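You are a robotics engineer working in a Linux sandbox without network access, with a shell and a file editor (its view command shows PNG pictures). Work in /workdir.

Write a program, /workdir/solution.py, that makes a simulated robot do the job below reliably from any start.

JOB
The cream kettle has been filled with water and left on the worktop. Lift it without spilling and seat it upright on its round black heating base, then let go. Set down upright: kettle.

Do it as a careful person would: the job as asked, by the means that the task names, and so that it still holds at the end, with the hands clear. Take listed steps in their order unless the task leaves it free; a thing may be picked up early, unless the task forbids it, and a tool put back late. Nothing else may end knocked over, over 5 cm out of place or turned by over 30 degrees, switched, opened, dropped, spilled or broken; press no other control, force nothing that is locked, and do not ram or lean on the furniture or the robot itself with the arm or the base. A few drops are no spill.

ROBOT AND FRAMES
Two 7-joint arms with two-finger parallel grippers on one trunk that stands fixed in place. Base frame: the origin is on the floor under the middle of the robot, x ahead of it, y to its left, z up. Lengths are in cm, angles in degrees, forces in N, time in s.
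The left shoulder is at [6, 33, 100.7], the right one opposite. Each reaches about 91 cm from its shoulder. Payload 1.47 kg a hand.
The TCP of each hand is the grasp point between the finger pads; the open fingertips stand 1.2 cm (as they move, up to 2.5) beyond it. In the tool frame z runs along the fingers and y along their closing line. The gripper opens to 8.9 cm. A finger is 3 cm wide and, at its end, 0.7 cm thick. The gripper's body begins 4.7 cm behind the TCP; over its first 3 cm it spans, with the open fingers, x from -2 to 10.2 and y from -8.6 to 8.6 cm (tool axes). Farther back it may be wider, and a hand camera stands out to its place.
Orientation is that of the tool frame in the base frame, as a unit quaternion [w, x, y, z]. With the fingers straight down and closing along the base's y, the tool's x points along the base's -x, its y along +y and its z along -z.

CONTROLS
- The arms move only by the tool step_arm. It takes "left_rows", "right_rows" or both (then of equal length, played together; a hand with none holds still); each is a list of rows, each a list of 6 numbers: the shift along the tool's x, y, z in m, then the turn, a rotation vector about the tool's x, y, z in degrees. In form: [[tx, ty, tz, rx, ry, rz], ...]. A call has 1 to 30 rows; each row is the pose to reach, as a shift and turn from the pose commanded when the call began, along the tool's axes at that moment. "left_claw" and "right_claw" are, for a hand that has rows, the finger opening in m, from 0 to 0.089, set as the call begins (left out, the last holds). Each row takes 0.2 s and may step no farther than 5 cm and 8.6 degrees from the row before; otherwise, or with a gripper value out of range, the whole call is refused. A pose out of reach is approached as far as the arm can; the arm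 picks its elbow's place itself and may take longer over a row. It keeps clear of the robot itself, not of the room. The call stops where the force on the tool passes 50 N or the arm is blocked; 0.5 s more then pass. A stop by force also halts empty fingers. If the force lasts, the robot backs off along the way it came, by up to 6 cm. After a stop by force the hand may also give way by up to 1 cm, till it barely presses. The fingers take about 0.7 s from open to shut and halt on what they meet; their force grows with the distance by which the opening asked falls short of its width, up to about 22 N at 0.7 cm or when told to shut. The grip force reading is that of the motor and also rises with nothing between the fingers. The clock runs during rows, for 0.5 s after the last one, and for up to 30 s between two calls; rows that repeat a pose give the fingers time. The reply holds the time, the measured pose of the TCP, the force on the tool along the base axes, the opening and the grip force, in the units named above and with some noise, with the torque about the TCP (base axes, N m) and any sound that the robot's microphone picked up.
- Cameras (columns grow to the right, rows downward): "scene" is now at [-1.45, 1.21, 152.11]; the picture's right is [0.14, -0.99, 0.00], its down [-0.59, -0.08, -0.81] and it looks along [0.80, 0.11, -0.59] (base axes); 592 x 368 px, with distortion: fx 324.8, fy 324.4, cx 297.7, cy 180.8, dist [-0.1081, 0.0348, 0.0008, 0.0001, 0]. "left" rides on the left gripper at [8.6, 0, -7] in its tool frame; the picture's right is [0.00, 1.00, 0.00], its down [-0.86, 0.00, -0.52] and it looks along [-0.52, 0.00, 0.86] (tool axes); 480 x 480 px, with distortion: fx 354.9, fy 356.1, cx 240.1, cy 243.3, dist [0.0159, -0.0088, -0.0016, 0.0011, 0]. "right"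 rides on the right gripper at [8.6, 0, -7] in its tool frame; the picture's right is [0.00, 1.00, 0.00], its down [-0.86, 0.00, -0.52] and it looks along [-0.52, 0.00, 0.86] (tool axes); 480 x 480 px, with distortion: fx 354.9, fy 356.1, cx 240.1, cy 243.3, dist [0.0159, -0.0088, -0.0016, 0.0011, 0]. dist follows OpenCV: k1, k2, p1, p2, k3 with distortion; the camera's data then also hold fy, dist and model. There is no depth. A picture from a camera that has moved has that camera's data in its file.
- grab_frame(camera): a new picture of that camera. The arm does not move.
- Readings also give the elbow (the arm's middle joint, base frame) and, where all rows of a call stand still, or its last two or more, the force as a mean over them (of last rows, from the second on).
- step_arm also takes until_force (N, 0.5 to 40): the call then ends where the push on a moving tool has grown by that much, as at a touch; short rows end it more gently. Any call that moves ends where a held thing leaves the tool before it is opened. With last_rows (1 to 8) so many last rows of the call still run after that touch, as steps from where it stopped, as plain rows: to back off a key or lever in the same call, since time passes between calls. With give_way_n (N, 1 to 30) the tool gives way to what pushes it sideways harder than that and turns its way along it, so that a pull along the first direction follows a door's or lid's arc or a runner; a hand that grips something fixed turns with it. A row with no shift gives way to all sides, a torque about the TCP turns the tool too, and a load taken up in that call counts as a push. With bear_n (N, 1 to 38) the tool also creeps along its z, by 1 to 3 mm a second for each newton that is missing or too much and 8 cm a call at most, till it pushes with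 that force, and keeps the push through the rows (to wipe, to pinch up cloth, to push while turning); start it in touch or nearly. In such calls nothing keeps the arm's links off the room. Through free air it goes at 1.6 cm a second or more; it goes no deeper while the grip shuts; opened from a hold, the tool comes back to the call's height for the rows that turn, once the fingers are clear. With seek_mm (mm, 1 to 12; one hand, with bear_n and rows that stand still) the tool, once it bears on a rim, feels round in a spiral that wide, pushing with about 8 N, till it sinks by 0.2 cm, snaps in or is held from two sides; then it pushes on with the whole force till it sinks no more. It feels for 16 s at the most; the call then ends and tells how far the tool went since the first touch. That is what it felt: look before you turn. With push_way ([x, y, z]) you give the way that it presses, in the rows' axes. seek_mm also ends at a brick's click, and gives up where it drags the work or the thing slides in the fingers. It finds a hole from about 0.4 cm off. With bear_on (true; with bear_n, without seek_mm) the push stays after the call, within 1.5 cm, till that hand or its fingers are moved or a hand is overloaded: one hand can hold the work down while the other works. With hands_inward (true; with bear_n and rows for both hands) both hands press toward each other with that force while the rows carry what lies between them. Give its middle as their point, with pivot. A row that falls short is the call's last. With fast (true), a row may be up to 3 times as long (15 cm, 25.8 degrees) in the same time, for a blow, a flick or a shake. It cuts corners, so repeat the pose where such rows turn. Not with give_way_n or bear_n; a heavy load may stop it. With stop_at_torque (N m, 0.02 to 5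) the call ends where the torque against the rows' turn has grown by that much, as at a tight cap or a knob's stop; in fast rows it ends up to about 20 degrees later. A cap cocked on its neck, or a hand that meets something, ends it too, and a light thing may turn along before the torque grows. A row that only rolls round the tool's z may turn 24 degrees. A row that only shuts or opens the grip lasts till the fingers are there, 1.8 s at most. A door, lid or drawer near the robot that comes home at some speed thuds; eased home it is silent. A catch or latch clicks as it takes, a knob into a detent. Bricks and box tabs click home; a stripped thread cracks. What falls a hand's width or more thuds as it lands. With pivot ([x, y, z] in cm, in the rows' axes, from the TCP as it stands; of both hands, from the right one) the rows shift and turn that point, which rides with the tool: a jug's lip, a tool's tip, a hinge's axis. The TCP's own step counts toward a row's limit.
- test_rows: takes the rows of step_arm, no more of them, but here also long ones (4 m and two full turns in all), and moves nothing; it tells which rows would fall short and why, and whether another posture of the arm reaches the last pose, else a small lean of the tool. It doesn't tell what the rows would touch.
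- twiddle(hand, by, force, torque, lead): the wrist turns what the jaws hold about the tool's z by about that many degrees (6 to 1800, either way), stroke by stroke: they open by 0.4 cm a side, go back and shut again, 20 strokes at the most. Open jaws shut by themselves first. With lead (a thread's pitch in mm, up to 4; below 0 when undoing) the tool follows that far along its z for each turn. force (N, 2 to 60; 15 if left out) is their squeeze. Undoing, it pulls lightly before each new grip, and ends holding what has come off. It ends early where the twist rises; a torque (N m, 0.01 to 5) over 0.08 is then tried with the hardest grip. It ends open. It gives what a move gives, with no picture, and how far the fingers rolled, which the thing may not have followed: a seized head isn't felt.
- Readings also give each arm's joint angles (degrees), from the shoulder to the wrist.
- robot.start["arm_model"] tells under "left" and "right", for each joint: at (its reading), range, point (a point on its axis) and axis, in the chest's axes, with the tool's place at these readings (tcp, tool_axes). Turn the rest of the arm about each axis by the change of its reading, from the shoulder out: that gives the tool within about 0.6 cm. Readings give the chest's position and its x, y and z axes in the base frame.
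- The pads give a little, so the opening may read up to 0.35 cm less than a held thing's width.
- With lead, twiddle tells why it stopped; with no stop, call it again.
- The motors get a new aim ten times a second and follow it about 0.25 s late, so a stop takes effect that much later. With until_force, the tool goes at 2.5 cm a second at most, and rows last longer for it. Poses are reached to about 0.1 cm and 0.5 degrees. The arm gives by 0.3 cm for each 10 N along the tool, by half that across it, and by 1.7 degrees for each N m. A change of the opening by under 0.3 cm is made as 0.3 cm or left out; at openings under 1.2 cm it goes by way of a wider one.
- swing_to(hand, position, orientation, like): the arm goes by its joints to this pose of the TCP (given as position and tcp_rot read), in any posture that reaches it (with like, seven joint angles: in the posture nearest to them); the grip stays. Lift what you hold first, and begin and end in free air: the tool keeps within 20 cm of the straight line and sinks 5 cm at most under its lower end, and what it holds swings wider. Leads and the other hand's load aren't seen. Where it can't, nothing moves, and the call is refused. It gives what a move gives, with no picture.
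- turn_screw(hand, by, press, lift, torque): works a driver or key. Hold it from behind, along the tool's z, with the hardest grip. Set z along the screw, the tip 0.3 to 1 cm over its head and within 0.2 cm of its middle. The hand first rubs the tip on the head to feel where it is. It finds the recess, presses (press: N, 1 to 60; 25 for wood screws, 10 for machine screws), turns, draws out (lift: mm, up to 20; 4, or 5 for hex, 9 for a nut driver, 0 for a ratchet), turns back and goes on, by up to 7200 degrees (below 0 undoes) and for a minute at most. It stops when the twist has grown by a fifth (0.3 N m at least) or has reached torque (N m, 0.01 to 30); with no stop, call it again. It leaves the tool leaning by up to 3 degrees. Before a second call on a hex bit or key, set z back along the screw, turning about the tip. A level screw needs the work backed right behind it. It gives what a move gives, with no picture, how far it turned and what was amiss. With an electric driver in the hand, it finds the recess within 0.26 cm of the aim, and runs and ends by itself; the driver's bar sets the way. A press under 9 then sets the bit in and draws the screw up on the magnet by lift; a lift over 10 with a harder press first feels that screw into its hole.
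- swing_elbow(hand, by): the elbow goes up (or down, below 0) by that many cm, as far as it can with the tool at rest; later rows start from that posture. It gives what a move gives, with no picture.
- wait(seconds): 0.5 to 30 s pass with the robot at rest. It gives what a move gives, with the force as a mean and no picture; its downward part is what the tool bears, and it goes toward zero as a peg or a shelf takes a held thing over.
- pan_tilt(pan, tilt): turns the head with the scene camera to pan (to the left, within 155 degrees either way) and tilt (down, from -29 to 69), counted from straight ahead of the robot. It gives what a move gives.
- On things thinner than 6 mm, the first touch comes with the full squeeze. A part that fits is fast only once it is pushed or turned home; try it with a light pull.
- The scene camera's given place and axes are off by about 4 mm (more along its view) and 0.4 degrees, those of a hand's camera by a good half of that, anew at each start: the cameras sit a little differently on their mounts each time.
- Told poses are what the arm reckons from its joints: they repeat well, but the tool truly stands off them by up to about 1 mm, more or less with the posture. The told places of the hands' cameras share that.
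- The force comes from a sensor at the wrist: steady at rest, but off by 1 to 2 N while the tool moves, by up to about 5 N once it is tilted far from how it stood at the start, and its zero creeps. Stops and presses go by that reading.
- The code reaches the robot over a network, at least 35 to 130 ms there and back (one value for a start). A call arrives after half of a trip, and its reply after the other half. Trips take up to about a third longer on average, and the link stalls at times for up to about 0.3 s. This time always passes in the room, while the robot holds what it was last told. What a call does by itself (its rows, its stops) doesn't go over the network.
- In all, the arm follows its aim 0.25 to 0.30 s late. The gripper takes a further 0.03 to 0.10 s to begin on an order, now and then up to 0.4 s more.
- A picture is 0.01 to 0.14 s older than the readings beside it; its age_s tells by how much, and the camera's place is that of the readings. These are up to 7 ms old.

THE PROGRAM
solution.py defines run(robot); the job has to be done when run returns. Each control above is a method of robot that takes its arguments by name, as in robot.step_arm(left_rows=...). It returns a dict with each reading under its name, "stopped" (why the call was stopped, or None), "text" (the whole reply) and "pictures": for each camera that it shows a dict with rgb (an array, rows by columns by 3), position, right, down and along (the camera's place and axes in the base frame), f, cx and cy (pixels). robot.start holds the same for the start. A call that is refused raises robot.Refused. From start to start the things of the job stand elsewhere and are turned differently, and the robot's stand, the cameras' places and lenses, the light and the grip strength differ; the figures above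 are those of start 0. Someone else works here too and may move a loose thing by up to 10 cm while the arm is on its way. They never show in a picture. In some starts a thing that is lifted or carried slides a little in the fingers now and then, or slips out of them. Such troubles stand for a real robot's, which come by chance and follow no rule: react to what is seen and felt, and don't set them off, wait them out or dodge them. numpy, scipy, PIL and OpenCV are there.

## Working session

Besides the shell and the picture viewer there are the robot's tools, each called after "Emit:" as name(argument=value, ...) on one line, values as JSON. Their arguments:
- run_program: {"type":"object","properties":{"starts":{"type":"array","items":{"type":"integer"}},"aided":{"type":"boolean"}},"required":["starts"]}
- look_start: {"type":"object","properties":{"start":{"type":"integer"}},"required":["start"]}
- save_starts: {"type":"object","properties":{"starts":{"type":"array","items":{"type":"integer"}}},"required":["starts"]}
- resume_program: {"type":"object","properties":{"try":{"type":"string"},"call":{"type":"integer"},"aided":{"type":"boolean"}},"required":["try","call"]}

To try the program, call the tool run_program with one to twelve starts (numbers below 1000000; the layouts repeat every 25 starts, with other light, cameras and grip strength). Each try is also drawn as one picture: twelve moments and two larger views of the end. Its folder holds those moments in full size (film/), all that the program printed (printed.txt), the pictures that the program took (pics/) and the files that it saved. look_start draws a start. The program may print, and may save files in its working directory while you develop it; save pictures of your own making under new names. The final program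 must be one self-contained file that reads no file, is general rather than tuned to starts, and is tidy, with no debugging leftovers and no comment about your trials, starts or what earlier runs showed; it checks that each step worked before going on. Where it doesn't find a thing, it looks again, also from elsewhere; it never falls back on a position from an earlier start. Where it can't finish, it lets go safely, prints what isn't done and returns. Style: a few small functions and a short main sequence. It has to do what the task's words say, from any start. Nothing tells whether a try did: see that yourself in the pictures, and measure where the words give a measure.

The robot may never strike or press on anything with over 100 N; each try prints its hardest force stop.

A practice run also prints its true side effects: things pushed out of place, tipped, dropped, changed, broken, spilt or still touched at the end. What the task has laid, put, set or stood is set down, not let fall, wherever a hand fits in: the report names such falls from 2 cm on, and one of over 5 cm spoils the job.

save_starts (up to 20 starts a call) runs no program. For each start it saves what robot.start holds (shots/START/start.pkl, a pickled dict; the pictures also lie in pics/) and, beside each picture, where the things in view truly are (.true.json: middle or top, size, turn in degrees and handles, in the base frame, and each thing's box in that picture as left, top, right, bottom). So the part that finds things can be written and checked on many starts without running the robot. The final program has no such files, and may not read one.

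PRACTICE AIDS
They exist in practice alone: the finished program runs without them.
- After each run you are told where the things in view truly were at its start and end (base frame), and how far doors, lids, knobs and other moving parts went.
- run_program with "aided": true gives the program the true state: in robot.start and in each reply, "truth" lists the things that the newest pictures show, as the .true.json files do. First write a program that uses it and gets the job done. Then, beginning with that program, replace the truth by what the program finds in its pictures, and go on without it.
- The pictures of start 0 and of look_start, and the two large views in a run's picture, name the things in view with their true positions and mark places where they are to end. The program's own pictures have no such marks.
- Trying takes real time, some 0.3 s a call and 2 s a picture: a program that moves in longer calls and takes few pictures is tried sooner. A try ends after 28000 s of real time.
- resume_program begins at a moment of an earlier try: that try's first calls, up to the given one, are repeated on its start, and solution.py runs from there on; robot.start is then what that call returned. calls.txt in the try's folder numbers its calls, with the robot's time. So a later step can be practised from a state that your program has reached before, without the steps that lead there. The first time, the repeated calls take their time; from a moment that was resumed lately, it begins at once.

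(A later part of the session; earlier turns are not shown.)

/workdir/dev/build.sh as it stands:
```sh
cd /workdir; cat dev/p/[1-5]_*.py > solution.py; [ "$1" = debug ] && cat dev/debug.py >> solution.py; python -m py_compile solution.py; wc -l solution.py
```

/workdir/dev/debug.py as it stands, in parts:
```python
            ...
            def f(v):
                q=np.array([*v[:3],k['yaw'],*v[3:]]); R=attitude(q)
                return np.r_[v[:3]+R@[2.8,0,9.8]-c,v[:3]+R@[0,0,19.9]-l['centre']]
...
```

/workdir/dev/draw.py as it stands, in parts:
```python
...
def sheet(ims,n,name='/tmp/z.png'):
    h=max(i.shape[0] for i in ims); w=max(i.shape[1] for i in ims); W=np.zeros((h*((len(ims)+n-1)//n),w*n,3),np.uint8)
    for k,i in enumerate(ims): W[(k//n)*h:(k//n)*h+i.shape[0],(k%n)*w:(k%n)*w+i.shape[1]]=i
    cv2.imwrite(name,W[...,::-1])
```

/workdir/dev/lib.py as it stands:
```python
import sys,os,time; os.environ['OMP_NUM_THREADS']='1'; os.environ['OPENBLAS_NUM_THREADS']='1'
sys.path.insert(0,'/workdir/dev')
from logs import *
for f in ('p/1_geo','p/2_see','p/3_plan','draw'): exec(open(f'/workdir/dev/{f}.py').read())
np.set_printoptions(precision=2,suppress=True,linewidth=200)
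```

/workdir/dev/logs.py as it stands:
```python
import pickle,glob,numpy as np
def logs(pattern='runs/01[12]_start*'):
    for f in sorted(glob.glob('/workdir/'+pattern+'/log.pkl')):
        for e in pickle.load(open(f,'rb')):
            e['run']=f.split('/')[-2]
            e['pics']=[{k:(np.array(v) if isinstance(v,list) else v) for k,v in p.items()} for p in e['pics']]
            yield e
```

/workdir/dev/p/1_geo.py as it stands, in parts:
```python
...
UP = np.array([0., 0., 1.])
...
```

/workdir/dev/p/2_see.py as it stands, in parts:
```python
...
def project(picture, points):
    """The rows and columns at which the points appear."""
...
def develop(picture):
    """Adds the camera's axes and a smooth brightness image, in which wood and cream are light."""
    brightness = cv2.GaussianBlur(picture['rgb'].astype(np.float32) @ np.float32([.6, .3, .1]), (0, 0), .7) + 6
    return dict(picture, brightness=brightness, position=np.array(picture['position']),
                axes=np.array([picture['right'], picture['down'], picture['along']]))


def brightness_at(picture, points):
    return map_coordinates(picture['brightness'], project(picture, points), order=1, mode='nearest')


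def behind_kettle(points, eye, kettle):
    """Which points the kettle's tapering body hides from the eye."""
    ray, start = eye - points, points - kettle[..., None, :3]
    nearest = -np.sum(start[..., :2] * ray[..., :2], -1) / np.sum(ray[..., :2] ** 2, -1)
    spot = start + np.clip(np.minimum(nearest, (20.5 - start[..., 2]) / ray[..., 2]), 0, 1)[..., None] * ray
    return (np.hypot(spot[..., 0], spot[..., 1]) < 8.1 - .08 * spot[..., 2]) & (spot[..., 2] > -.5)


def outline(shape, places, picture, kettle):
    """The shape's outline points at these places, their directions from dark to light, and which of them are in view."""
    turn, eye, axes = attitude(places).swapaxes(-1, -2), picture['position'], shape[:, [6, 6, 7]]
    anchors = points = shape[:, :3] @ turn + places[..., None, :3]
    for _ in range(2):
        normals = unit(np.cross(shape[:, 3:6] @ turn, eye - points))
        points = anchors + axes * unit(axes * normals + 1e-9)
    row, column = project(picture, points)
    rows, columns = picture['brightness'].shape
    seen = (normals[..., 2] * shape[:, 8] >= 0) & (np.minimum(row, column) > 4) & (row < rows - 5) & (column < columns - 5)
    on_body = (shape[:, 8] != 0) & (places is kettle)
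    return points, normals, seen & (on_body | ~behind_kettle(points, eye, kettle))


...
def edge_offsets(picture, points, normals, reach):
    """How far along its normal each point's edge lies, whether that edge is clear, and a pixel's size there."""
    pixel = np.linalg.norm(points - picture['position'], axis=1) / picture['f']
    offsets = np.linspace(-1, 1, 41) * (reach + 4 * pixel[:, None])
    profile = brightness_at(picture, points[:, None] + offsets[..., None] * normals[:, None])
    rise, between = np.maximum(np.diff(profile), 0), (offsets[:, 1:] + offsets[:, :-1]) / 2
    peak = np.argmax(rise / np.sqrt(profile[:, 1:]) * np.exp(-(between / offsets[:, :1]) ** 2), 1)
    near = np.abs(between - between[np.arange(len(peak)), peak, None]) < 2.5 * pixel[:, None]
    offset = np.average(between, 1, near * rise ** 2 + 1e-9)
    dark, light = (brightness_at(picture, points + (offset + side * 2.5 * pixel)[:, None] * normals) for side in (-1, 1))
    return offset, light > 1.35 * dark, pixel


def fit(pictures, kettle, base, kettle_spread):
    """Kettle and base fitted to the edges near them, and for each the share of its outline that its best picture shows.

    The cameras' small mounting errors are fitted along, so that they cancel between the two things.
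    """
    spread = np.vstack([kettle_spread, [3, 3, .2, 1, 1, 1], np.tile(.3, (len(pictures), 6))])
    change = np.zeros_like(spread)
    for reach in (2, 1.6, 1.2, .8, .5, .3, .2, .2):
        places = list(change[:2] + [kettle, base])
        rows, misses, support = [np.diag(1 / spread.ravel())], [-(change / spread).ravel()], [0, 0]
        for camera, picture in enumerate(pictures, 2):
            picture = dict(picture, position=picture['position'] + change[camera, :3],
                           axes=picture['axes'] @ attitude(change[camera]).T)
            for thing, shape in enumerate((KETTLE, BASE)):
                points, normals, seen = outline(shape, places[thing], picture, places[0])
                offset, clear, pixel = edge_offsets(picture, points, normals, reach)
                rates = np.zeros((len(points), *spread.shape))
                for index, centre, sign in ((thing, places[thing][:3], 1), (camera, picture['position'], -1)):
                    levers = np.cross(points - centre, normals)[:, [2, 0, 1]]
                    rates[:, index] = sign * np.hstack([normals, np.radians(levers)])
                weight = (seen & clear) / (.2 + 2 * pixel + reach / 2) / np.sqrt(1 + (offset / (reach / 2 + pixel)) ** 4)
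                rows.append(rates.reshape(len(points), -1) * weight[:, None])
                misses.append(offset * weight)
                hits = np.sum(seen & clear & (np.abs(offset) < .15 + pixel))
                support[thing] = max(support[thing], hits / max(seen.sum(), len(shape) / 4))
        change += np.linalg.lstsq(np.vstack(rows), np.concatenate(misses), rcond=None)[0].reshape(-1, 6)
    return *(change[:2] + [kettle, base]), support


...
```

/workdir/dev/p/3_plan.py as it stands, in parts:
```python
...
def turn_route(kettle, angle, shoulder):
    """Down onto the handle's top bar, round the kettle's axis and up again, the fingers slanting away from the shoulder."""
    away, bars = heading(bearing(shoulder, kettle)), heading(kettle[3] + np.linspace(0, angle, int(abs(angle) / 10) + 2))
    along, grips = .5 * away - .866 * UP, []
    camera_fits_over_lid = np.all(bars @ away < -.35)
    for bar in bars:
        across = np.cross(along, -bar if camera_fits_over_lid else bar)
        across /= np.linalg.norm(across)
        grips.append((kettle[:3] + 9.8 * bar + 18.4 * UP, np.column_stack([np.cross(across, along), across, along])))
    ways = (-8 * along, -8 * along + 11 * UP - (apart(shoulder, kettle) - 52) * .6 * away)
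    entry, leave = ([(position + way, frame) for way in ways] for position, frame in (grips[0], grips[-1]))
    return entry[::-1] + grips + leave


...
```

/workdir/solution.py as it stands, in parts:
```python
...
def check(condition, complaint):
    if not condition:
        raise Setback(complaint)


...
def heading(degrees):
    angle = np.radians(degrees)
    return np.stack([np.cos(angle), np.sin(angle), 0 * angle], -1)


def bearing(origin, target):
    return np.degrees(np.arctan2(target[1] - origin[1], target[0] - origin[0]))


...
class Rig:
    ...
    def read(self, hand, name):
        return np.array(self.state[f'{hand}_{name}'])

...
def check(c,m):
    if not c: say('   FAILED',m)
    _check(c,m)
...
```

```bash
cd /workdir && for s in 200 211 202 216; do echo == $s; grep -A30 "carry/watch_base k" runs/024_start$s/trace.txt | cut -c1-190; done; cat dev/ends.py; python dev/ends.py 024_start200 024_start202 024_start216 024_start201
```

```text
== 200
   SEE fetch/carry/watch_base k [92.2, -1.2, 98.8, 212.1, -0.1, 0.6] b [98.5, 0.8, 90.9] sup [0.83, 0.95] off [-6.31, -2.04, 7.9]
57.1 fetch/carry/reach_out/move right p=[91.0, -4.3, 108.2] hd=32 F=[0.3, 0.5, -9.5] load=9.7 gap=1.23 q=[26, 68, -25, 33, 148, 24, -126] fk=0.10 stopped in row 14 (right hand): the arm was 
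58.4 fetch/seat/set_down/shift/move right p=[91.0, -4.3, 108.1] hd=32 F=[2.5, 1.3, -4.9] load=5.1 gap=1.23 q=[26, 67, -24, 35, 150, 25, -128] fk=0.12 stopped in row 4 (right hand): the force
59.2 fetch/seat/set_down/shift/move right p=[91.0, -4.2, 108.2] hd=32 F=[2.0, 0.5, -2.4] load=2.6 gap=1.23 q=[26, 67, -24, 33, 149, 24, -127] fk=0.09 
   SEE fetch/seat/locate k [98.5, 0.6, 93.2, 212.1, 0.3, 0.1] b [98.8, 0.8, 90.9] sup [0.87, 0.95] off [-0.25, -0.18, 2.22]
64.8 fetch/let_go/grip right p=[91.0, -4.3, 107.3] hd=32 F=[0.3, 0.6, 0.0] load=0.2 gap=6.0 q=[26, 67, -24, 35, 148, 25, -126] fk=0.04 
66.5 fetch/let_go/shift/move right p=[83.4, -9.0, 106.3] hd=32 F=[0.7, 1.0, 0.0] load=0.2 gap=6.0 q=[30, 40, -22, 82, 154, 44, -144] fk=0.10 
69.2 fetch/rise/shift/move right p=[68.0, -13.7, 130.0] hd=32 F=[0.7, 0.8, 0.1] load=0.1 gap=6.0 q=[36, -2, -20, 101, 131, 21, -132] fk=0.07 
   SEE locate k [98.4, 0.5, 93.1, 212.0, -0.1, -0.2] b [98.6, 0.7, 90.9] sup [0.91, 0.95] off [-0.17, -0.23, 2.21]
== 211
   SEE fetch/carry/watch_base k [92.7, -2.2, 99.0, 212.1, -0.3, 0.4] b [98.5, -0.5, 91.0] sup [0.82, 0.88] off [-5.73, -1.7, 8.04]
113.8 fetch/carry/reach_out/move right p=[90.8, -5.4, 107.6] hd=32 F=[-1.8, -2.3, -8.9] load=9.7 gap=1.23 q=[12, 64, 16, 35, 131, 18, -145] fk=0.08 stopped in row 14 (right hand): the arm wa
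115.2 fetch/seat/set_down/shift/move right p=[90.8, -5.3, 107.4] hd=31 F=[1.3, -0.9, -4.1] load=4.9 gap=1.23 q=[12, 64, 16, 36, 133, 19, -148] fk=0.03 stopped in row 4 (right hand): the forc
116.1 fetch/seat/set_down/shift/move right p=[90.8, -5.3, 107.4] hd=31 F=[0.7, -1.4, -2.6] load=3.4 gap=1.23 q=[12, 64, 16, 36, 133, 19, -148] fk=0.06 
116.9 fetch/seat/set_down/shift/move right p=[90.8, -5.3, 107.4] hd=31 F=[-1.3, -1.8, 1.5] load=-0.7 gap=1.23 q=[12, 64, 16, 36, 133, 19, -148] fk=0.10 
   SEE fetch/seat/locate k [98.4, -0.1, 92.6, 211.8, 0.6, 0.1] b [98.5, -0.4, 91.0] sup [0.86, 0.81] off [-0.06, 0.23, 1.66]
121.8 fetch/let_go/grip right p=[90.8, -5.4, 107.3] hd=31 F=[-2.3, -3.4, -1.0] load=1.8 gap=6.05 q=[12, 64, 16, 36, 132, 19, -147] fk=0.04 
124.3 fetch/let_go/shift/move right p=[83.2, -10.0, 105.7] hd=31 F=[-0.8, -1.7, 0.7] load=0.1 gap=6.05 q=[-2, 39, 20, 82, 148, 35, -164] fk=0.10 
127.1 fetch/rise/shift/move right p=[67.7, -14.6, 130.0] hd=31 F=[-0.8, -1.6, 0.8] load=0.0 gap=6.05 q=[-10, -3, 24, 102, 131, 22, -130] fk=0.06 
   SEE locate k [98.3, -0.2, 92.7, 211.6, 0.0, -0.3] b [98.3, -0.3, 91.0] sup [0.92, 0.89] off [0.01, 0.06, 1.65]
== 202
   SEE fetch/carry/watch_base k [92.7, 2.2, 99.1, 148.0, -0.3, -0.3] b [98.1, -0.1, 91.0] sup [0.82, 0.93] off [-5.4, 2.26, 8.14]
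112.2 fetch/carry/reach_out/move left p=[90.8, 4.5, 108.8] hd=-31 F=[-0.3, 1.8, -10.9] load=11.4 gap=1.29 q=[29, 67, -33, 36, 151, 25, -120] fk=0.04 
115.5 fetch/seat/set_down/shift/move left p=[90.7, 4.4, 107.8] hd=-31 F=[-1.0, 2.0, -7.1] load=7.6 gap=1.29 q=[29, 65, -32, 40, 157, 28, -129] fk=0.05 stopped in row 14 (left hand): the forc
116.3 fetch/seat/set_down/shift/move left p=[90.6, 4.3, 107.8] hd=-31 F=[-0.5, 3.2, -4.5] load=5.0 gap=1.29 q=[29, 65, -32, 40, 157, 28, -129] fk=0.12 
117.3 fetch/seat/set_down/shift/move left p=[90.6, 4.3, 107.8] hd=-31 F=[-2.6, 3.2, -2.9] load=3.4 gap=1.29 q=[29, 65, -32, 40, 158, 29, -130] fk=0.09 
118.1 fetch/seat/set_down/shift/move left p=[90.6, 4.3, 107.7] hd=-31 F=[-3.0, 3.0, -2.0] load=2.5 gap=1.29 q=[29, 65, -32, 40, 158, 29, -130] fk=0.12 
   SEE fetch/seat/locate k [98.6, -0.1, 93.2, 148.6, -0.7, -1.8] b [98.3, -0.1, 91.0] sup [0.93, 0.82] off [0.3, 0.02, 2.24]
123.2 fetch/let_go/grip left p=[90.4, 4.3, 108.5] hd=-31 F=[-2.2, 1.8, 2.0] load=-1.5 gap=5.96 q=[30, 64, -32, 42, 159, 30, -131] fk=0.09 
125.7 fetch/let_go/shift/move left p=[83.2, 8.9, 105.7] hd=-31 F=[0.6, 0.2, 0.0] load=0.5 gap=5.96 q=[37, 42, -32, 84, 159, 47, -142] fk=0.07 
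128.3 fetch/rise/shift/move left p=[67.7, 13.8, 130.0] hd=-31 F=[0.7, -0.3, 0.4] load=0.1 gap=5.96 q=[48, -3, -31, 101, 135, 21, -137] fk=0.07 
   SEE locate k [98.3, -0.0, 93.2, 149.0, -1.7, -4.5] b [98.3, -0.1, 91.0] sup [0.88, 0.92] off [0.04, 0.05, 2.23]
== 216
   SEE fetch/carry/watch_base k [92.5, -2.2, 99.2, 211.4, 0.0, -0.6] b [97.8, -0.3, 91.0] sup [0.86, 0.85] off [-5.31, -1.82, 8.25]
103.0 fetch/carry/reach_out/move right p=[90.6, -4.9, 108.7] hd=32 F=[-2.1, -0.5, -10.9] load=12.0 gap=1.29 q=[30, 65, -34, 40, 152, 27, -122] fk=0.10 
106.2 fetch/seat/set_down/shift/move right p=[90.4, -4.8, 107.9] hd=32 F=[-2.6, -0.6, -6.7] load=7.8 gap=1.29 q=[30, 64, -33, 44, 156, 30, -129] fk=0.08 stopped in row 14 (right hand): the f
107.0 fetch/seat/set_down/shift/move right p=[90.5, -4.8, 107.8] hd=32 F=[-3.5, -1.1, -3.3] load=4.4 gap=1.29 q=[30, 64, -32, 43, 157, 31, -129] fk=0.09 
108.1 fetch/seat/set_down/shift/move right p=[90.5, -4.9, 107.8] hd=32 F=[-2.6, -0.9, -1.3] load=2.4 gap=1.29 q=[30, 64, -32, 44, 157, 31, -129] fk=0.12 
   SEE fetch/seat/locate k [98.2, -0.2, 93.1, 211.1, 0.1, -1.7] b [97.9, -0.2, 91.0] sup [0.84, 0.89] off [0.28, -0.03, 2.12]
112.1 fetch/let_go/grip right p=[90.4, -4.8, 108.0] hd=32 F=[-3.3, -0.8, 1.5] load=-0.4 gap=6.01 q=[30, 64, -32, 43, 157, 31, -129] fk=0.08 
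114.7 fetch/let_go/shift/move right p=[83.1, -9.5, 105.6] hd=32 F=[-0.9, -0.5, 0.6] load=0.5 gap=6.01 q=[37, 42, -32, 85, 158, 48, -142] fk=0.11 
117.3 fetch/rise/shift/move right p=[67.7, -14.1, 130.1] hd=32 F=[-1.0, 0.2, 0.3] load=0.8 gap=6.01 q=[48, -3, -31, 102, 133, 22, -136] fk=0.03 
   SEE locate k [97.9, -0.2, 93.2, 210.8, -0.6, -4.7] b [97.7, -0.2, 91.0] sup [0.9, 0.95] off [0.21, -0.02, 2.19]
import sys; sys.path.insert(0,'/workdir/dev')
from lib import *
ims=[]
for d in sys.argv[1:]:
    L=list(logs('runs/'+d)); e=[x for x in L if 'survey' not in x['tag']] or L; e=e[-1]; k,b,s=e['found']
    P=[develop(p) for p in e['pics']]; p=min(P[1:],key=lambda p:abs(abs(wrap(bearing(k,p['position'])-k[3]))-80)+apart(k,p['position']))
    im=draw(p,k,b,400) if os.environ.get('DOTS') else None
    if im is None:
        c=project(p,k[:3]+10*UP)[::-1]; w=17*p['f']/np.linalg.norm(p['position']-k[:3]-10*UP); z=200/w
        im=cv2.warpAffine((255*(p['rgb']/255.)**.6).astype(np.uint8),np.array([[z,0,200-c[0]*z],[0,z,200-c[1]*z]]),(400,400),flags=cv2.INTER_CUBIC)
    cv2.putText(im,d,(5,20),0,.6,(0,255,0),2); ims.append(im)
sheet(ims,min(4,len(ims)))
```

View /tmp/z.png

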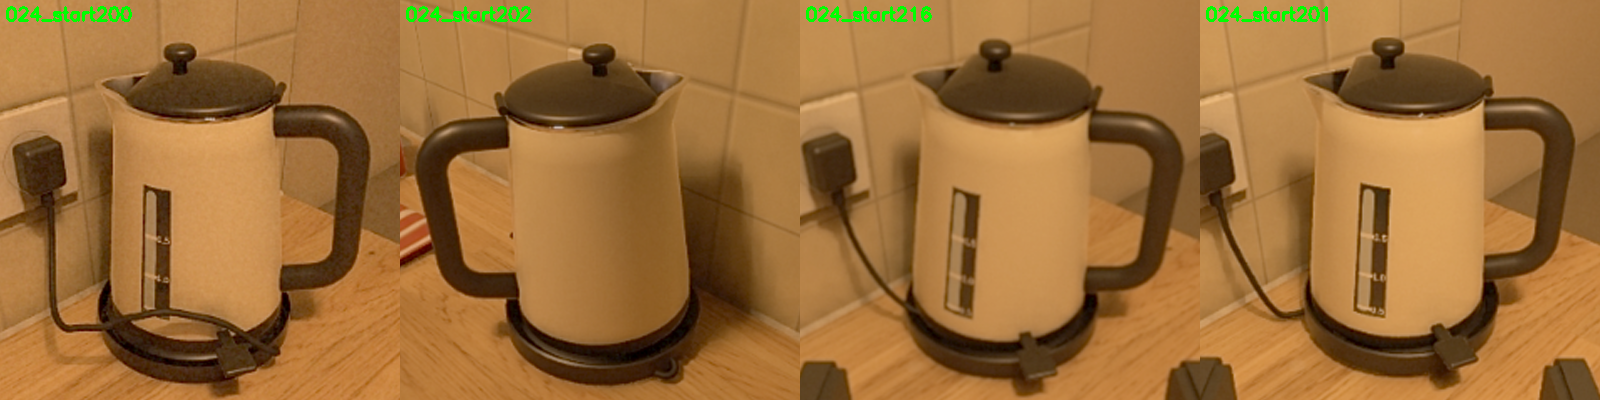

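```bash
cd /workdir && cat > /tmp/v.py <<'E'
import sys; sys.path.insert(0,'/workdir/dev')
from lib import *
ims=[]
for d in sys.argv[1:]:
    L=list(logs('runs/'+d))
    sel=[L[0]]+[x for x in L if 'watch' in x['tag']][:1]+[x for x in L if 'seat' in x['tag']][:1]
    for e in sel:
        k,b,s=e['found']
        for p in [develop(p) for p in e['pics'] if p['rgb'].shape[1]<500]:
            c=project(p,b[:3]+5*UP)[::-1]
            if not (0<c[0]<480 and 0<c[1]<480): continue
            w=17*p['f']/np.linalg.norm(p['position']-b[:3]); z=200/w
            im=cv2.warpAffine((255*(p['rgb']/255.)**.5).astype(np.uint8),np.array([[z,0,200-c[0]*z],[0,z,200-c[1]*z]]),(400,400),flags=cv2.INTER_CUBIC)
            cv2.putText(im,d[4:]+' '+e['tag'][-12:],(5,20),0,.6,(0,255,0),2); ims.append(im)
sheet(ims,4)
E
python /tmp/v.py 024_start202 024_start216
```

```text
(no output)
```

View /tmp/z.png

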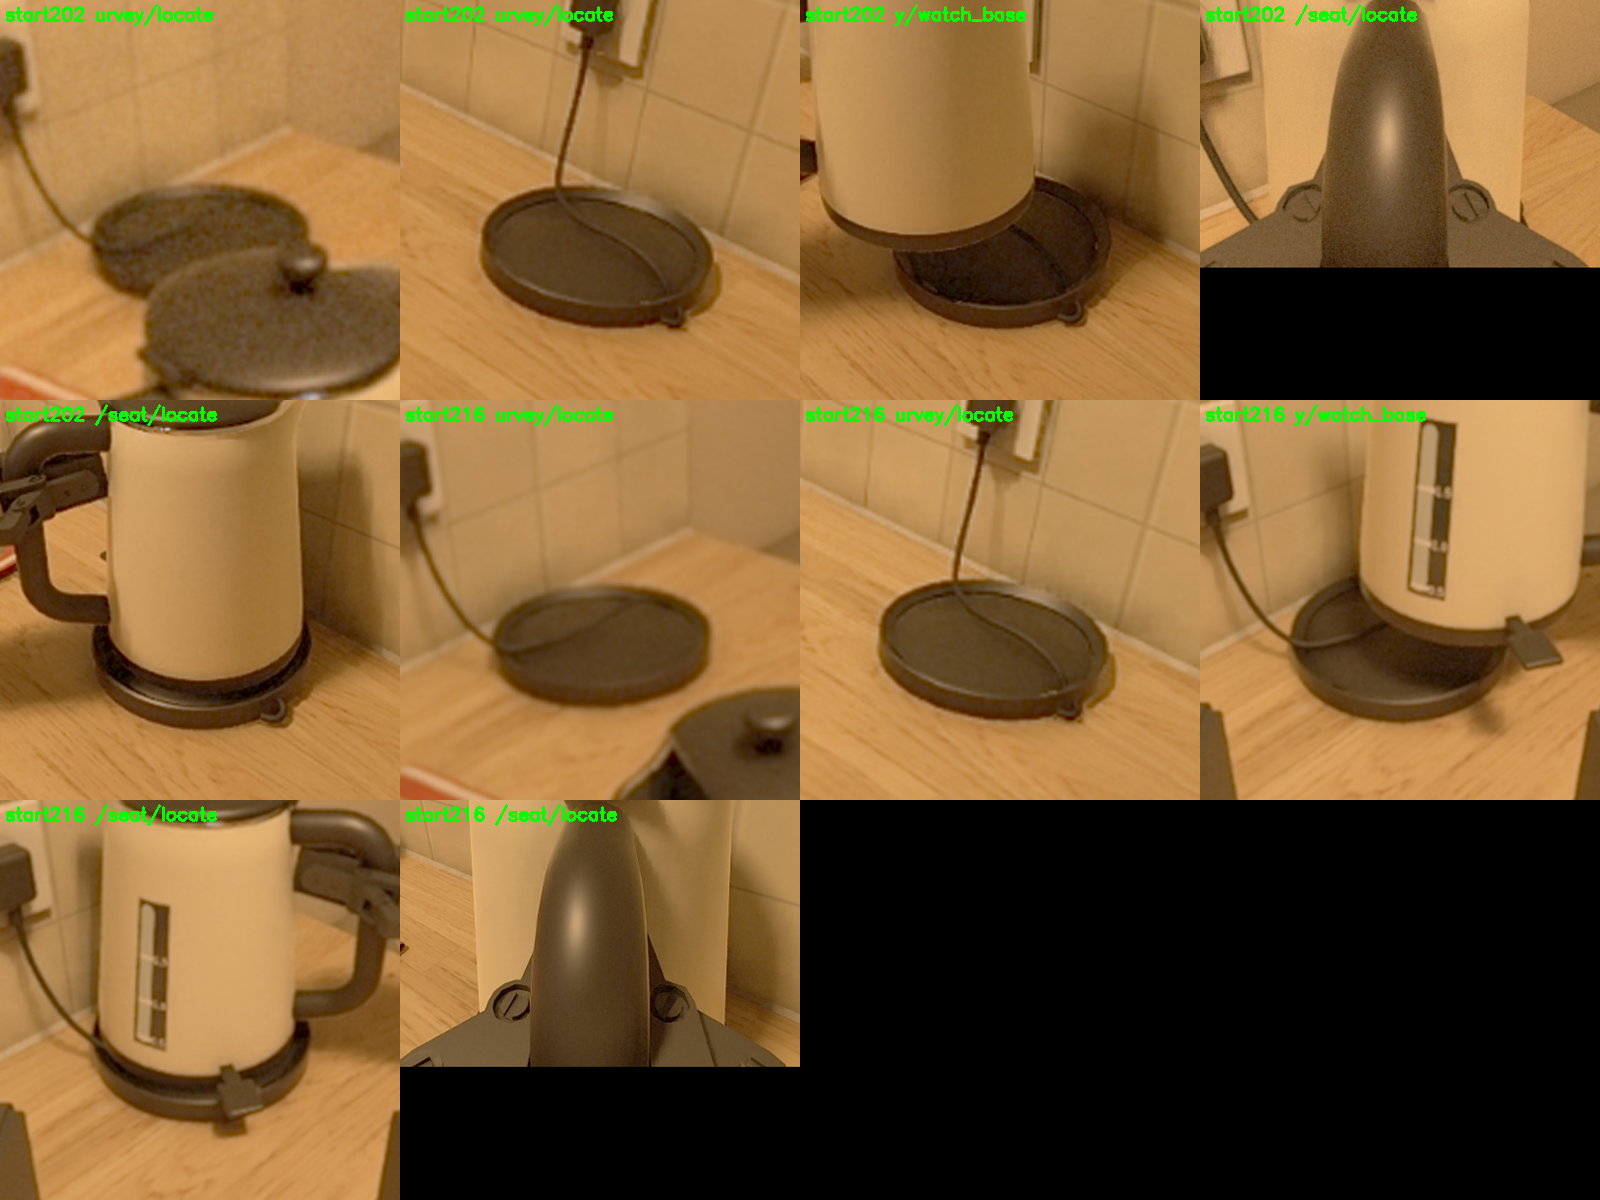

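```bash
cd /workdir && sh dev/build.sh debug && cat >> solution.py <<'E'
_locate=locate; N=[0]
def locate(rig):
    r=_locate(rig); N[0]+=1
    check(N[0]>2,'injected')
    return r
E
```

```text
716 solution.py
```

Emit:
run_program(starts=[207,209,215])

```text
start 207: the program ran to its end; ended at 97 s after 59 calls; force stops 0; side effects: none; picture: runs/025_start207/film.png
truly, at the start (base frame, cm): kettle middle [65.0, -13.9, 100.8], turned -101.0 degrees; kettle base middle [93.2, -21.5, 92.1], turned 0.0 degrees; kettle lid middle [65.6, -11.1, 110.9], turned to -0.0 degrees (shut 0.0, open 82.0); kettle switch middle [55.1, -14.4, 93.2], turned to -0.0 degrees (shut 0.0, open 14.0)
truly, at the end (base frame, cm): kettle middle [90.7, -22.9, 102.4], turned -152.0 degrees; kettle base middle [93.2, -21.5, 92.1], turned 0.0 degrees; folded tea towel middle [93.0, 23.0, 91.8], turned -84.0 degrees; kettle lid middle [93.1, -21.7, 112.5], turned to -0.0 degrees (shut 0.0, open 82.0); kettle switch middle [84.0, -15.6, 94.8], turned to 0.0 degrees (shut 0.0, open 14.0); kettle base cord middle [101.2, -1.4, 95.6]; kettle base plug middle [112.8, 5.0, 107.0], turned -90.0 degrees
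truly, parts that move: kettle lid turns from 0 (shut) to 82 (open) degrees: -0 at the start, -0 to -0 on the way, -0 at the end; kettle switch turns from 0 (shut) to 14 (open) degrees: -0 at the start, -0 to -0 on the way, 0 at the end
Looking again: injected.
Looking again: injected.
Done: the kettle stands on its base.

start 209: the program ran to its end; ended at 155 s after 80 calls; force stops 0; side effects: none; picture: runs/025_start209/film.png
truly, at the start (base frame, cm): kettle middle [61.8, 37.7, 100.8], turned -143.0 degrees; kettle base middle [98.2, 4.6, 92.1], turned -139.0 degrees; kettle switch middle [54.1, 44.0, 93.2], turned to -0.0 degrees (shut 0.0, open 14.0)
truly, at the end (base frame, cm): kettle middle [96.2, 5.7, 102.4], turned 152.0 degrees; kettle base middle [98.5, 4.5, 92.1], turned -139.0 degrees; kettle lid middle [98.6, 4.3, 112.5], turned to -0.0 degrees (shut 0.0, open 82.0)
truly, parts that move: kettle switch turns from 0 (shut) to 14 (open) degrees: -0 at the start, -0 to -0 on the way, 0 at the end; kettle lid turns from 0 (shut) to 82 (open) degrees: -0 at the start, -0 to -0 on the way, -0 at the end
Looking again: injected.
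Looking again: injected.
Done: the kettle stands on its base.

start 215: the program ran to its end; ended at 156 s after 80 calls; force stops 0; side effects: none; picture: runs/025_start215/film.png
truly, at the start (base frame, cm): kettle middle [57.2, 35.8, 100.8], turned -145.0 degrees; kettle base middle [98.2, 4.6, 92.1], turned 32.0 degrees; kettle switch middle [49.7, 42.3, 93.2], turned to -0.0 degrees (shut 0.0, open 14.0); kettle lid middle [59.5, 37.4, 110.9], turned to -0.0 degrees (shut 0.0, open 82.0)
truly, at the end (base frame, cm): kettle middle [95.7, 6.0, 102.4], turned 151.0 degrees; kettle base middle [98.2, 4.6, 92.1], turned 32.0 degrees; kettle lid middle [98.1, 4.6, 112.5], turned to -0.0 degrees (shut 0.0, open 82.0); kettle base cord middle [97.3, 16.7, 96.7]
truly, parts that move: kettle switch turns from 0 (shut) to 14 (open) degrees: -0 at the start, -0 to -0 on the way, 0 at the end; kettle lid turns from 0 (shut) to 82 (open) degrees: -0 at the start, -0 to -0 on the way, -0 at the end
Looking again: injected.
Looking again: injected.
Done: the kettle stands on its base.
```

```bash
cd /workdir && for s in 207 209 215; do echo == $s; grep "SEE survey\|FAILED\|PLAN\|TURN" runs/025_start$s/trace.txt | cut -c1-170; done; grep -n "camera_fits\|along, grips" -n dev/p/3_plan.py
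```

```text
== 207
   SEE survey/locate/locate k [65.5, -10.6, 91.2, 259.9, 0.7, -0.5] b [93.1, -21.4, 91.1] sup [0.79, 0.95] off [-27.61, 10.74, 0.15]
   SEE survey/locate/locate k [65.6, -10.8, 91.0, 259.6, 0.0, -0.1] b [93.2, -21.4, 91.0] sup [0.82, 0.95] off [-27.6, 10.62, 0.02]
   FAILED injected
   SEE survey/locate/locate k [65.6, -10.7, 91.2, 259.5, 0.3, -0.2] b [93.2, -21.4, 91.1] sup [0.84, 0.92] off [-27.62, 10.72, 0.12]
   SEE survey/locate/locate k [65.6, -10.8, 91.0, 259.3, 0.0, -0.1] b [93.2, -21.5, 91.0] sup [0.84, 0.92] off [-27.58, 10.63, -0.0]
   FAILED injected
   SEE survey/locate/locate k [65.6, -10.8, 91.1, 259.3, -0.1, -0.3] b [93.1, -21.4, 91.1] sup [0.92, 0.92] off [-27.5, 10.62, 0.09]
   SEE survey/locate/locate k [65.6, -10.8, 91.0, 259.3, -0.1, -0.1] b [93.1, -21.4, 91.0] sup [0.9, 0.92] off [-27.53, 10.63, 0.01]
   PLAN (np.float64(0.9910306834468797), 'right', np.int64(20))
== 209
   SEE survey/locate/locate k [64.1, 39.4, 91.3, 217.2, 0.3, -0.5] b [98.1, 4.5, 91.1] sup [0.92, 1.0] off [-33.97, 34.94, 0.17]
   SEE survey/locate/locate k [64.1, 39.3, 91.0, 217.1, 0.1, -0.1] b [98.1, 4.4, 91.0] sup [0.92, 1.0] off [-33.98, 34.89, 0.02]
   FAILED injected
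   SEE survey/locate/locate k [64.1, 39.3, 91.3, 216.9, -0.1, -0.3] b [98.1, 4.5, 91.1] sup [0.9, 0.95] off [-33.98, 34.81, 0.21]
   SEE survey/locate/locate k [64.1, 39.2, 91.0, 216.8, -0.1, -0.0] b [98.1, 4.4, 91.0] sup [0.9, 0.95] off [-33.98, 34.85, 0.02]
   FAILED injected
   SEE survey/locate/locate k [64.2, 39.5, 91.3, 217.0, 0.5, -0.6] b [98.2, 4.5, 91.1] sup [0.9, 0.95] off [-33.96, 35.0, 0.24]
   SEE survey/locate/locate k [64.1, 39.4, 91.0, 216.9, 0.1, -0.1] b [98.1, 4.4, 91.0] sup [0.9, 0.95] off [-34.02, 34.94, 0.04]
   PLAN (-inf, 'left', np.int64(-7))
   TURN ('left', np.int64(-75))
   SEE survey/locate/locate k [64.2, 38.9, 91.2, 138.4, 0.2, -0.6] b [98.2, 4.4, 91.1] sup [0.88, 0.98] off [-33.97, 34.43, 0.16]
   SEE survey/locate/locate k [64.1, 38.8, 91.0, 138.3, 0.1, -0.1] b [98.2, 4.3, 91.0] sup [0.88, 0.98] off [-34.03, 34.43, -0.0]
   PLAN (np.float64(0.780169890551541), 'left', np.int64(-12))
== 215
   SEE survey/locate/locate k [59.8, 37.5, 91.1, 215.3, -0.0, -0.3] b [98.4, 4.6, 91.1] sup [0.9, 1.0] off [-38.59, 32.87, 0.04]
   SEE survey/locate/locate k [59.8, 37.5, 91.0, 215.3, -0.0, -0.1] b [98.4, 4.6, 91.0] sup [0.88, 1.0] off [-38.6, 32.88, -0.05]
   FAILED injected
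   SEE survey/locate/locate k [59.8, 37.4, 91.1, 215.1, -0.3, -0.3] b [98.4, 4.6, 91.1] sup [0.87, 0.98] off [-38.54, 32.8, 0.04]
   SEE survey/locate/locate k [59.8, 37.4, 91.0, 215.1, -0.1, -0.1] b [98.4, 4.5, 91.0] sup [0.87, 0.97] off [-38.56, 32.86, -0.06]
   FAILED injected
   SEE survey/locate/locate k [59.9, 37.5, 91.2, 215.2, 0.1, -0.5] b [98.4, 4.6, 91.1] sup [0.85, 0.95] off [-38.43, 32.92, 0.08]
   SEE survey/locate/locate k [59.9, 37.5, 91.0, 215.2, 0.0, -0.2] b [98.4, 4.5, 91.0] sup [0.85, 0.95] off [-38.48, 32.92, -0.03]
   PLAN (-inf, 'left', np.int64(-7))
   TURN ('left', np.int64(-90))
   SEE survey/locate/locate k [59.4, 37.3, 91.2, 120.7, 0.0, -0.4] b [98.3, 4.6, 91.1] sup [0.85, 1.0] off [-38.91, 32.77, 0.05]
   SEE survey/locate/locate k [59.4, 37.3, 91.0, 120.7, 0.0, -0.1] b [98.3, 4.5, 91.1] sup [0.84, 1.0] off [-38.93, 32.82, -0.06]
   PLAN (np.float64(0.8152092498491683), 'left', np.int64(-12))
118:    along, grips = .5 * away - .866 * UP, []
119:    camera_fits_over_lid = np.all(bars @ away < -.35)
121:        across = np.cross(along, -bar if camera_fits_over_lid else bar)
```

```bash
cd /workdir && python - <<'E'
def sub(f,a,b):
    s=open(f).read(); assert s.count(a)==1,(f,a,s.count(a)); open(f,'w').write(s.replace(a,b))
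sub('dev/p/2_see.py',"The shape's outline points at these places, their directions from dark to light, and which of them are in view.","The shape's outline points at these places, their directions from dark to light, and which are in view.")
sub('dev/p/2_see.py',"""    seen = (normals[..., 2] * shape[:, 8] >= 0) & (np.minimum(row, column) > 4) & (row < rows - 5) & (column < columns - 5)
    on_body = (shape[:, 8] != 0) & (places is kettle)
    return points, normals, seen & (on_body | ~behind_kettle(points, eye, kettle))
""","""    framed = (np.minimum(row, column) > 4) & (row < rows - 5) & (column < columns - 5)
    facing = normals[..., 2] * shape[:, 8] >= 0
    on_body = (shape[:, 8] != 0) & (places is kettle)
    return points, normals, framed & facing & (on_body | ~behind_kettle(points, eye, kettle))
""")
sub('dev/p/2_see.py',"""    dark, light = (brightness_at(picture, points + (offset + side * 2.5 * pixel)[:, None] * normals) for side in (-1, 1))
""","""    dark, light = (brightness_at(picture, points + (offset + side * pixel)[:, None] * normals) for side in (-2.5, 2.5))
""")
sub('dev/p/2_see.py',"""                weight = (seen & clear) / (.2 + 2 * pixel + reach / 2) / np.sqrt(1 + (offset / (reach / 2 + pixel)) ** 4)
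""","""                doubt = (.2 + 2 * pixel + reach / 2) * np.sqrt(1 + (offset / (reach / 2 + pixel)) ** 4)
                weight = (seen & clear) / doubt
""")
sub('dev/p/3_plan.py','''    """Down onto the handle's top bar, round the kettle's axis and up again, the fingers slanting away from the shoulder."""
    away, bars = heading(bearing(shoulder, kettle)), heading(kettle[3] + np.linspace(0, angle, int(abs(angle) / 10) + 2))
''','''    """Down onto the handle's top bar, round the kettle's axis and up, the fingers slanting away from the shoulder."""
    away = heading(bearing(shoulder, kettle))
    bars = heading(kettle[3] + np.linspace(0, angle, int(abs(angle) / 10) + 2))
''')
E
sh dev/build.sh && awk 'length>120{print FILENAME": "FNR": "length}' solution.py; python -m pyflakes solution.py 2>&1 | head; grep -n -i "pickle\|open(\|truth\|debug\|trial\|layout" solution.py; md5sum solution.py
```

```text
657 solution.py
python3.13: No module named pyflakes
ea4cb6fa2edfee452e28128ab0e3de54  solution.py
```

Emit:
run_program(starts=[20,21,22,23,24])

```text
start 20: the program ran to its end; ended at 70 s after 42 calls; force stops 0; side effects: none; picture: runs/026_start20/film.png
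truly, at the start (base frame, cm): kettle middle [61.4, 21.4, 100.8], turned 116.0 degrees; kettle base middle [82.7, -10.2, 92.1], turned 13.0 degrees; kettle lid middle [62.6, 18.9, 110.9], turned to -0.0 degrees (shut 0.0, open 82.0)
truly, at the end (base frame, cm): kettle middle [80.8, -7.6, 102.4], turned 130.0 degrees; kettle base middle [82.7, -10.2, 92.1], turned 13.0 degrees; kettle lid middle [82.5, -9.8, 112.5], turned to -0.0 degrees (shut 0.0, open 82.0)
truly, parts that move: kettle lid turns from 0 (shut) to 82 (open) degrees: -0 at the start, -0 to -0 on the way, -0 at the end; kettle switch turns from 0 (shut) to 14 (open) degrees: -0 at the start, -0 to -0 on the way, 0 at the end
Done: the kettle stands on its base.

start 21: the program ran to its end; ended at 74 s after 43 calls; force stops 0; side effects: none; picture: runs/026_start21/film.png
truly, at the start (base frame, cm): kettle middle [60.5, 25.8, 100.8], turned 88.0 degrees; kettle base middle [77.5, -18.9, 92.1], turned -89.0 degrees; kettle lid middle [60.4, 23.0, 110.9], turned to -0.0 degrees (shut 0.0, open 82.0)
truly, at the end (base frame, cm): kettle middle [75.9, -16.3, 102.4], turned 125.0 degrees; kettle base middle [77.5, -18.9, 92.1], turned -89.0 degrees; kettle lid middle [77.5, -18.6, 112.5], turned to -0.0 degrees (shut 0.0, open 82.0)
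truly, parts that move: kettle lid turns from 0 (shut) to 82 (open) degrees: -0 at the start, -0 to -0 on the way, -0 at the end; kettle switch turns from 0 (shut) to 14 (open) degrees: -0 at the start, -0 to -0 on the way, -0 at the end; tap spout turns from 0 (shut) to 60 (open) degrees: 0 at the start, 0 to 0 on the way, 0 at the end
Done: the kettle stands on its base.

start 22: the program ran to its end; ended at 115 s after 60 calls; force stops 0; side effects: none; picture: runs/026_start22/film.png
truly, at the start (base frame, cm): kettle middle [60.2, 17.6, 100.8], turned -146.0 degrees; kettle base middle [100.1, -4.7, 92.1], turned -41.0 degrees; kettle lid middle [62.5, 19.1, 110.9], turned to -0.0 degrees (shut 0.0, open 82.0); kettle switch middle [52.8, 24.3, 93.2], turned to -0.0 degrees (shut 0.0, open 14.0)
truly, at the end (base frame, cm): kettle middle [97.3, -6.6, 103.5], turned -155.0 degrees; kettle base middle [99.9, -4.7, 92.1], turned -41.0 degrees; folded tea towel middle [88.0, 23.0, 91.8], turned -84.0 degrees; washing-up liquid middle [99.0, 38.0, 102.2], turned -75.0 degrees; kettle switch middle [90.7, 1.3, 96.4], turned to 0.0 degrees (shut 0.0, open 14.0); kettle lid middle [100.2, -5.8, 113.5], turned to -0.0 degrees (shut 0.0, open 82.0); kettle base plug middle [107.8, 5.0, 107.0], turned -90.0 degrees; kettle base cord middle [98.5, -0.5, 95.4]
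truly, parts that move: kettle lid turns from 0 (shut) to 82 (open) degrees: -0 at the start, -0 to -0 on the way, -0 at the end; kettle switch turns from 0 (shut) to 14 (open) degrees: -0 at the start, -0 to -0 on the way, 0 at the end
Done: the kettle stands on its base.

start 23: the program ran to its end; ended at 123 s after 60 calls; force stops 0; side effects: none; picture: runs/026_start23/film.png
truly, at the start (base frame, cm): kettle middle [57.8, 31.4, 100.8], turned -14.0 degrees; kettle base middle [70.8, -5.0, 92.1], turned -93.0 degrees; kettle lid middle [55.1, 32.2, 110.9], turned to -0.0 degrees (shut 0.0, open 82.0); kettle switch middle [57.8, 21.5, 93.2], turned to -0.0 degrees (shut 0.0, open 14.0)
truly, at the end (base frame, cm): kettle middle [68.8, -7.3, 102.4], turned -136.0 degrees; kettle base middle [70.8, -5.0, 92.1], turned -93.0 degrees; kettle lid middle [70.9, -5.4, 112.5], turned to -0.0 degrees (shut 0.0, open 82.0); kettle switch middle [60.4, -1.9, 94.8], turned to 0.0 degrees (shut 0.0, open 14.0)
truly, parts that move: kettle lid turns from 0 (shut) to 82 (open) degrees: -0 at the start, -0 to -0 on the way, -0 at the end; kettle switch turns from 0 (shut) to 14 (open) degrees: -0 at the start, -0 to -0 on the way, 0 at the end
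Done: the kettle stands on its base.

start 24: the program ran to its end; ended at 116 s after 59 calls; force stops 0; side effects: none; picture: runs/026_start24/film.png
truly, at the start (base frame, cm): kettle middle [62.1, 19.8, 100.8], turned -51.0 degrees; kettle base middle [77.5, -8.0, 92.1], turned -102.0 degrees; kettle lid middle [60.4, 22.1, 110.9], turned to -0.0 degrees (shut 0.0, open 82.0); kettle switch middle [56.1, 11.9, 93.2], turned to -0.0 degrees (shut 0.0, open 14.0)
truly, at the end (base frame, cm): kettle middle [75.3, -10.1, 102.4], turned -141.0 degrees; kettle base middle [77.5, -8.0, 92.1], turned -102.0 degrees; kettle lid middle [77.5, -8.3, 112.5], turned to -0.0 degrees (shut 0.0, open 82.0); kettle switch middle [67.3, -4.1, 94.8], turned to 0.0 degrees (shut 0.0, open 14.0); folded tea towel middle [88.0, 28.0, 91.8], turned -84.0 degrees
truly, parts that move: kettle lid turns from 0 (shut) to 82 (open) degrees: -0 at the start, -0 to -0 on the way, -0 at the end; kettle switch turns from 0 (shut) to 14 (open) degrees: -0 at the start, -0 to -0 on the way, 0 at the end
Done: the kettle stands on its base.
```

View /workdir/runs/026_start22/film.png

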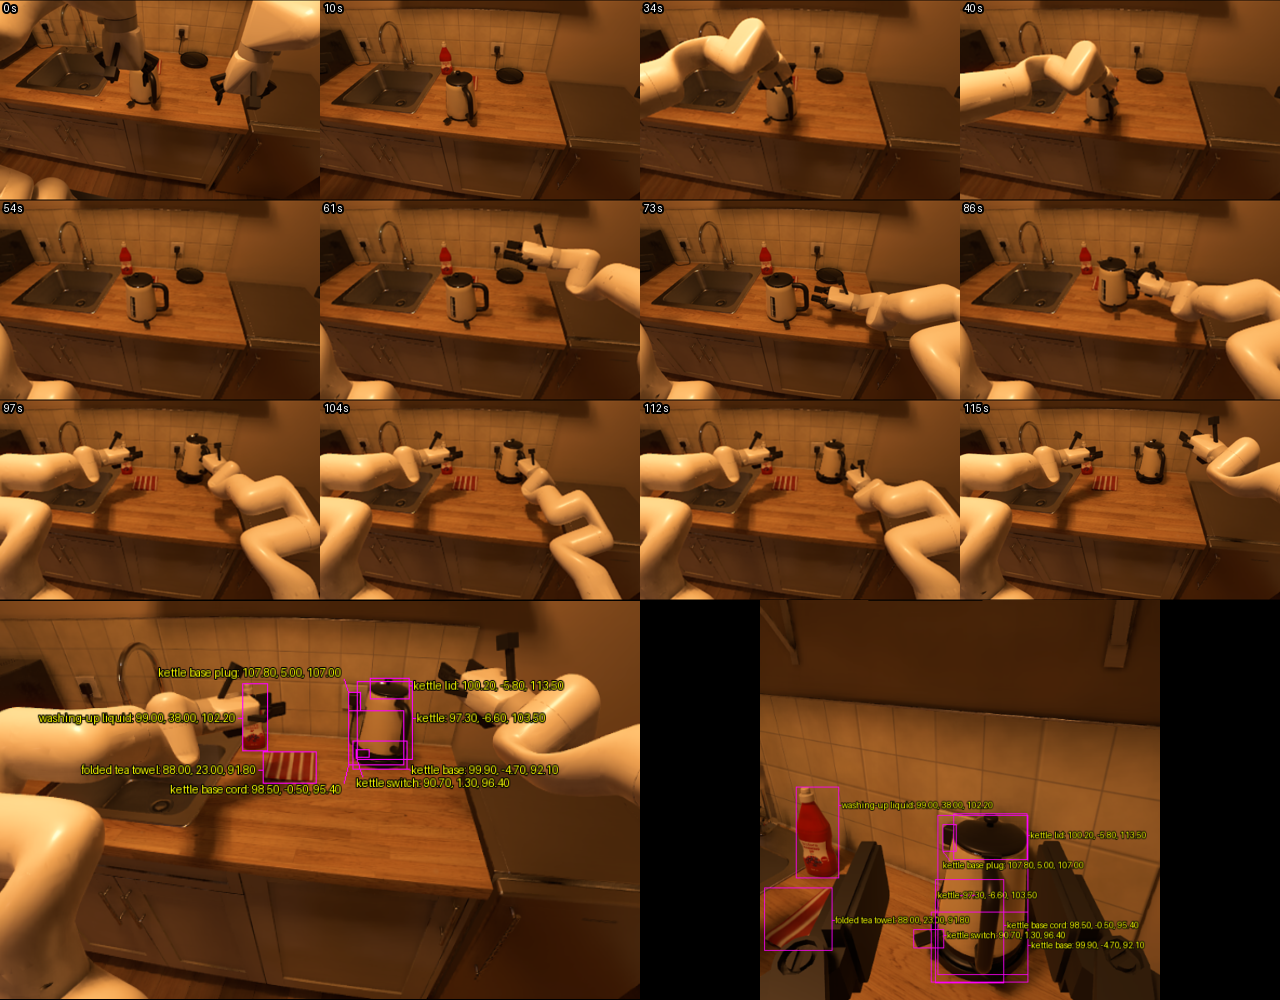

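```bash
cd /workdir && ls runs/026_start22/pics | grep png; cut -c1-200 runs/026_start22/calls.txt | tail -32
```

```text
000_left.png
000_right.png
000_scene.png
007_scene.png
008_left.png
009_right.png
015_scene.png
016_left.png
017_right.png
029_scene.png
030_left.png
031_right.png
035_scene.png
036_left.png
037_right.png
040_scene.png
041_left.png
042_right.png
058_left.png
059_scene.png
065_scene.png
066_left.png
067_right.png
072_scene.png
073_left.png
074_right.png
29 63.4 s grab_frame
30 63.5 s grab_frame
31 72.8 s step_arm
32 72.8 s grab_frame
33 72.9 s grab_frame
34 73.0 s grab_frame
35 76.7 s step_arm
36 79.4 s step_arm
37 80.1 s step_arm
38 81.9 s step_arm
39 83.8 s step_arm
40 86.1 s step_arm
41 88.2 s step_arm
42 89.7 s step_arm
43 91.3 s step_arm
44 92.6 s step_arm
45 96.7 s step_arm
46 96.8 s grab_frame
47 96.9 s grab_frame
48 101.0 s step_arm
49 103.6 s step_arm
50 104.4 s step_arm
51 105.2 s step_arm
52 105.2 s grab_frame
53 105.3 s grab_frame
54 105.4 s grab_frame
55 109.5 s step_arm
56 112.1 s step_arm
57 114.8 s step_arm
58 114.8 s grab_frame
59 114.9 s grab_frame
60 115.0 s grab_frame
```

```bash
cd /workdir && cat > /tmp/v2.py <<'E'
import sys,json; sys.path.insert(0,'/workdir/dev')
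from lib import *
from PIL import Image
def load(f):
    j=json.load(open(f[:-4]+'.json')); j['rgb']=np.array(Image.open(f).convert('RGB')); return j
d=sys.argv[1]; b=np.array(eval(sys.argv[2])); ims=[]
for n in sys.argv[3:]:
    p=load(f'/workdir/runs/{d}/pics/{n}.png')
    p=develop(p); c=project(p,b+5*UP)[::-1]
    w=18*p['f']/np.linalg.norm(p['position']-b); z=250/w
    im=cv2.warpAffine((255*(p['rgb']/255.)**.5).astype(np.uint8),np.array([[z,0,250-c[0]*z],[0,z,250-c[1]*z]]),(500,500),flags=cv2.INTER_CUBIC)
    cv2.putText(im,n,(5,20),0,.6,(0,255,0),2); ims.append(im)
sheet(ims,3)
E
cat runs/026_start22/pics/008_left.json | head -c 900; python /tmp/v2.py 026_start22 '[100,-4.7,91.]' 030_left 031_right 058_left 066_left 073_left 074_right
```

```text
{"position": [36.35, 62.3, 137.43], "right": [-0.7756, -0.6313, 0.0013], "down": [-0.3977, 0.487, -0.7776], "along": [0.4902, -0.6036, -0.6288], "f": 354.9, "cx": 240.1, "cy": 243.3, "fy": 356.1, "dist": [0.0159, -0.0088, -0.0016, 0.0011, 0], "model": "radial", "age_s": 0.053}
```

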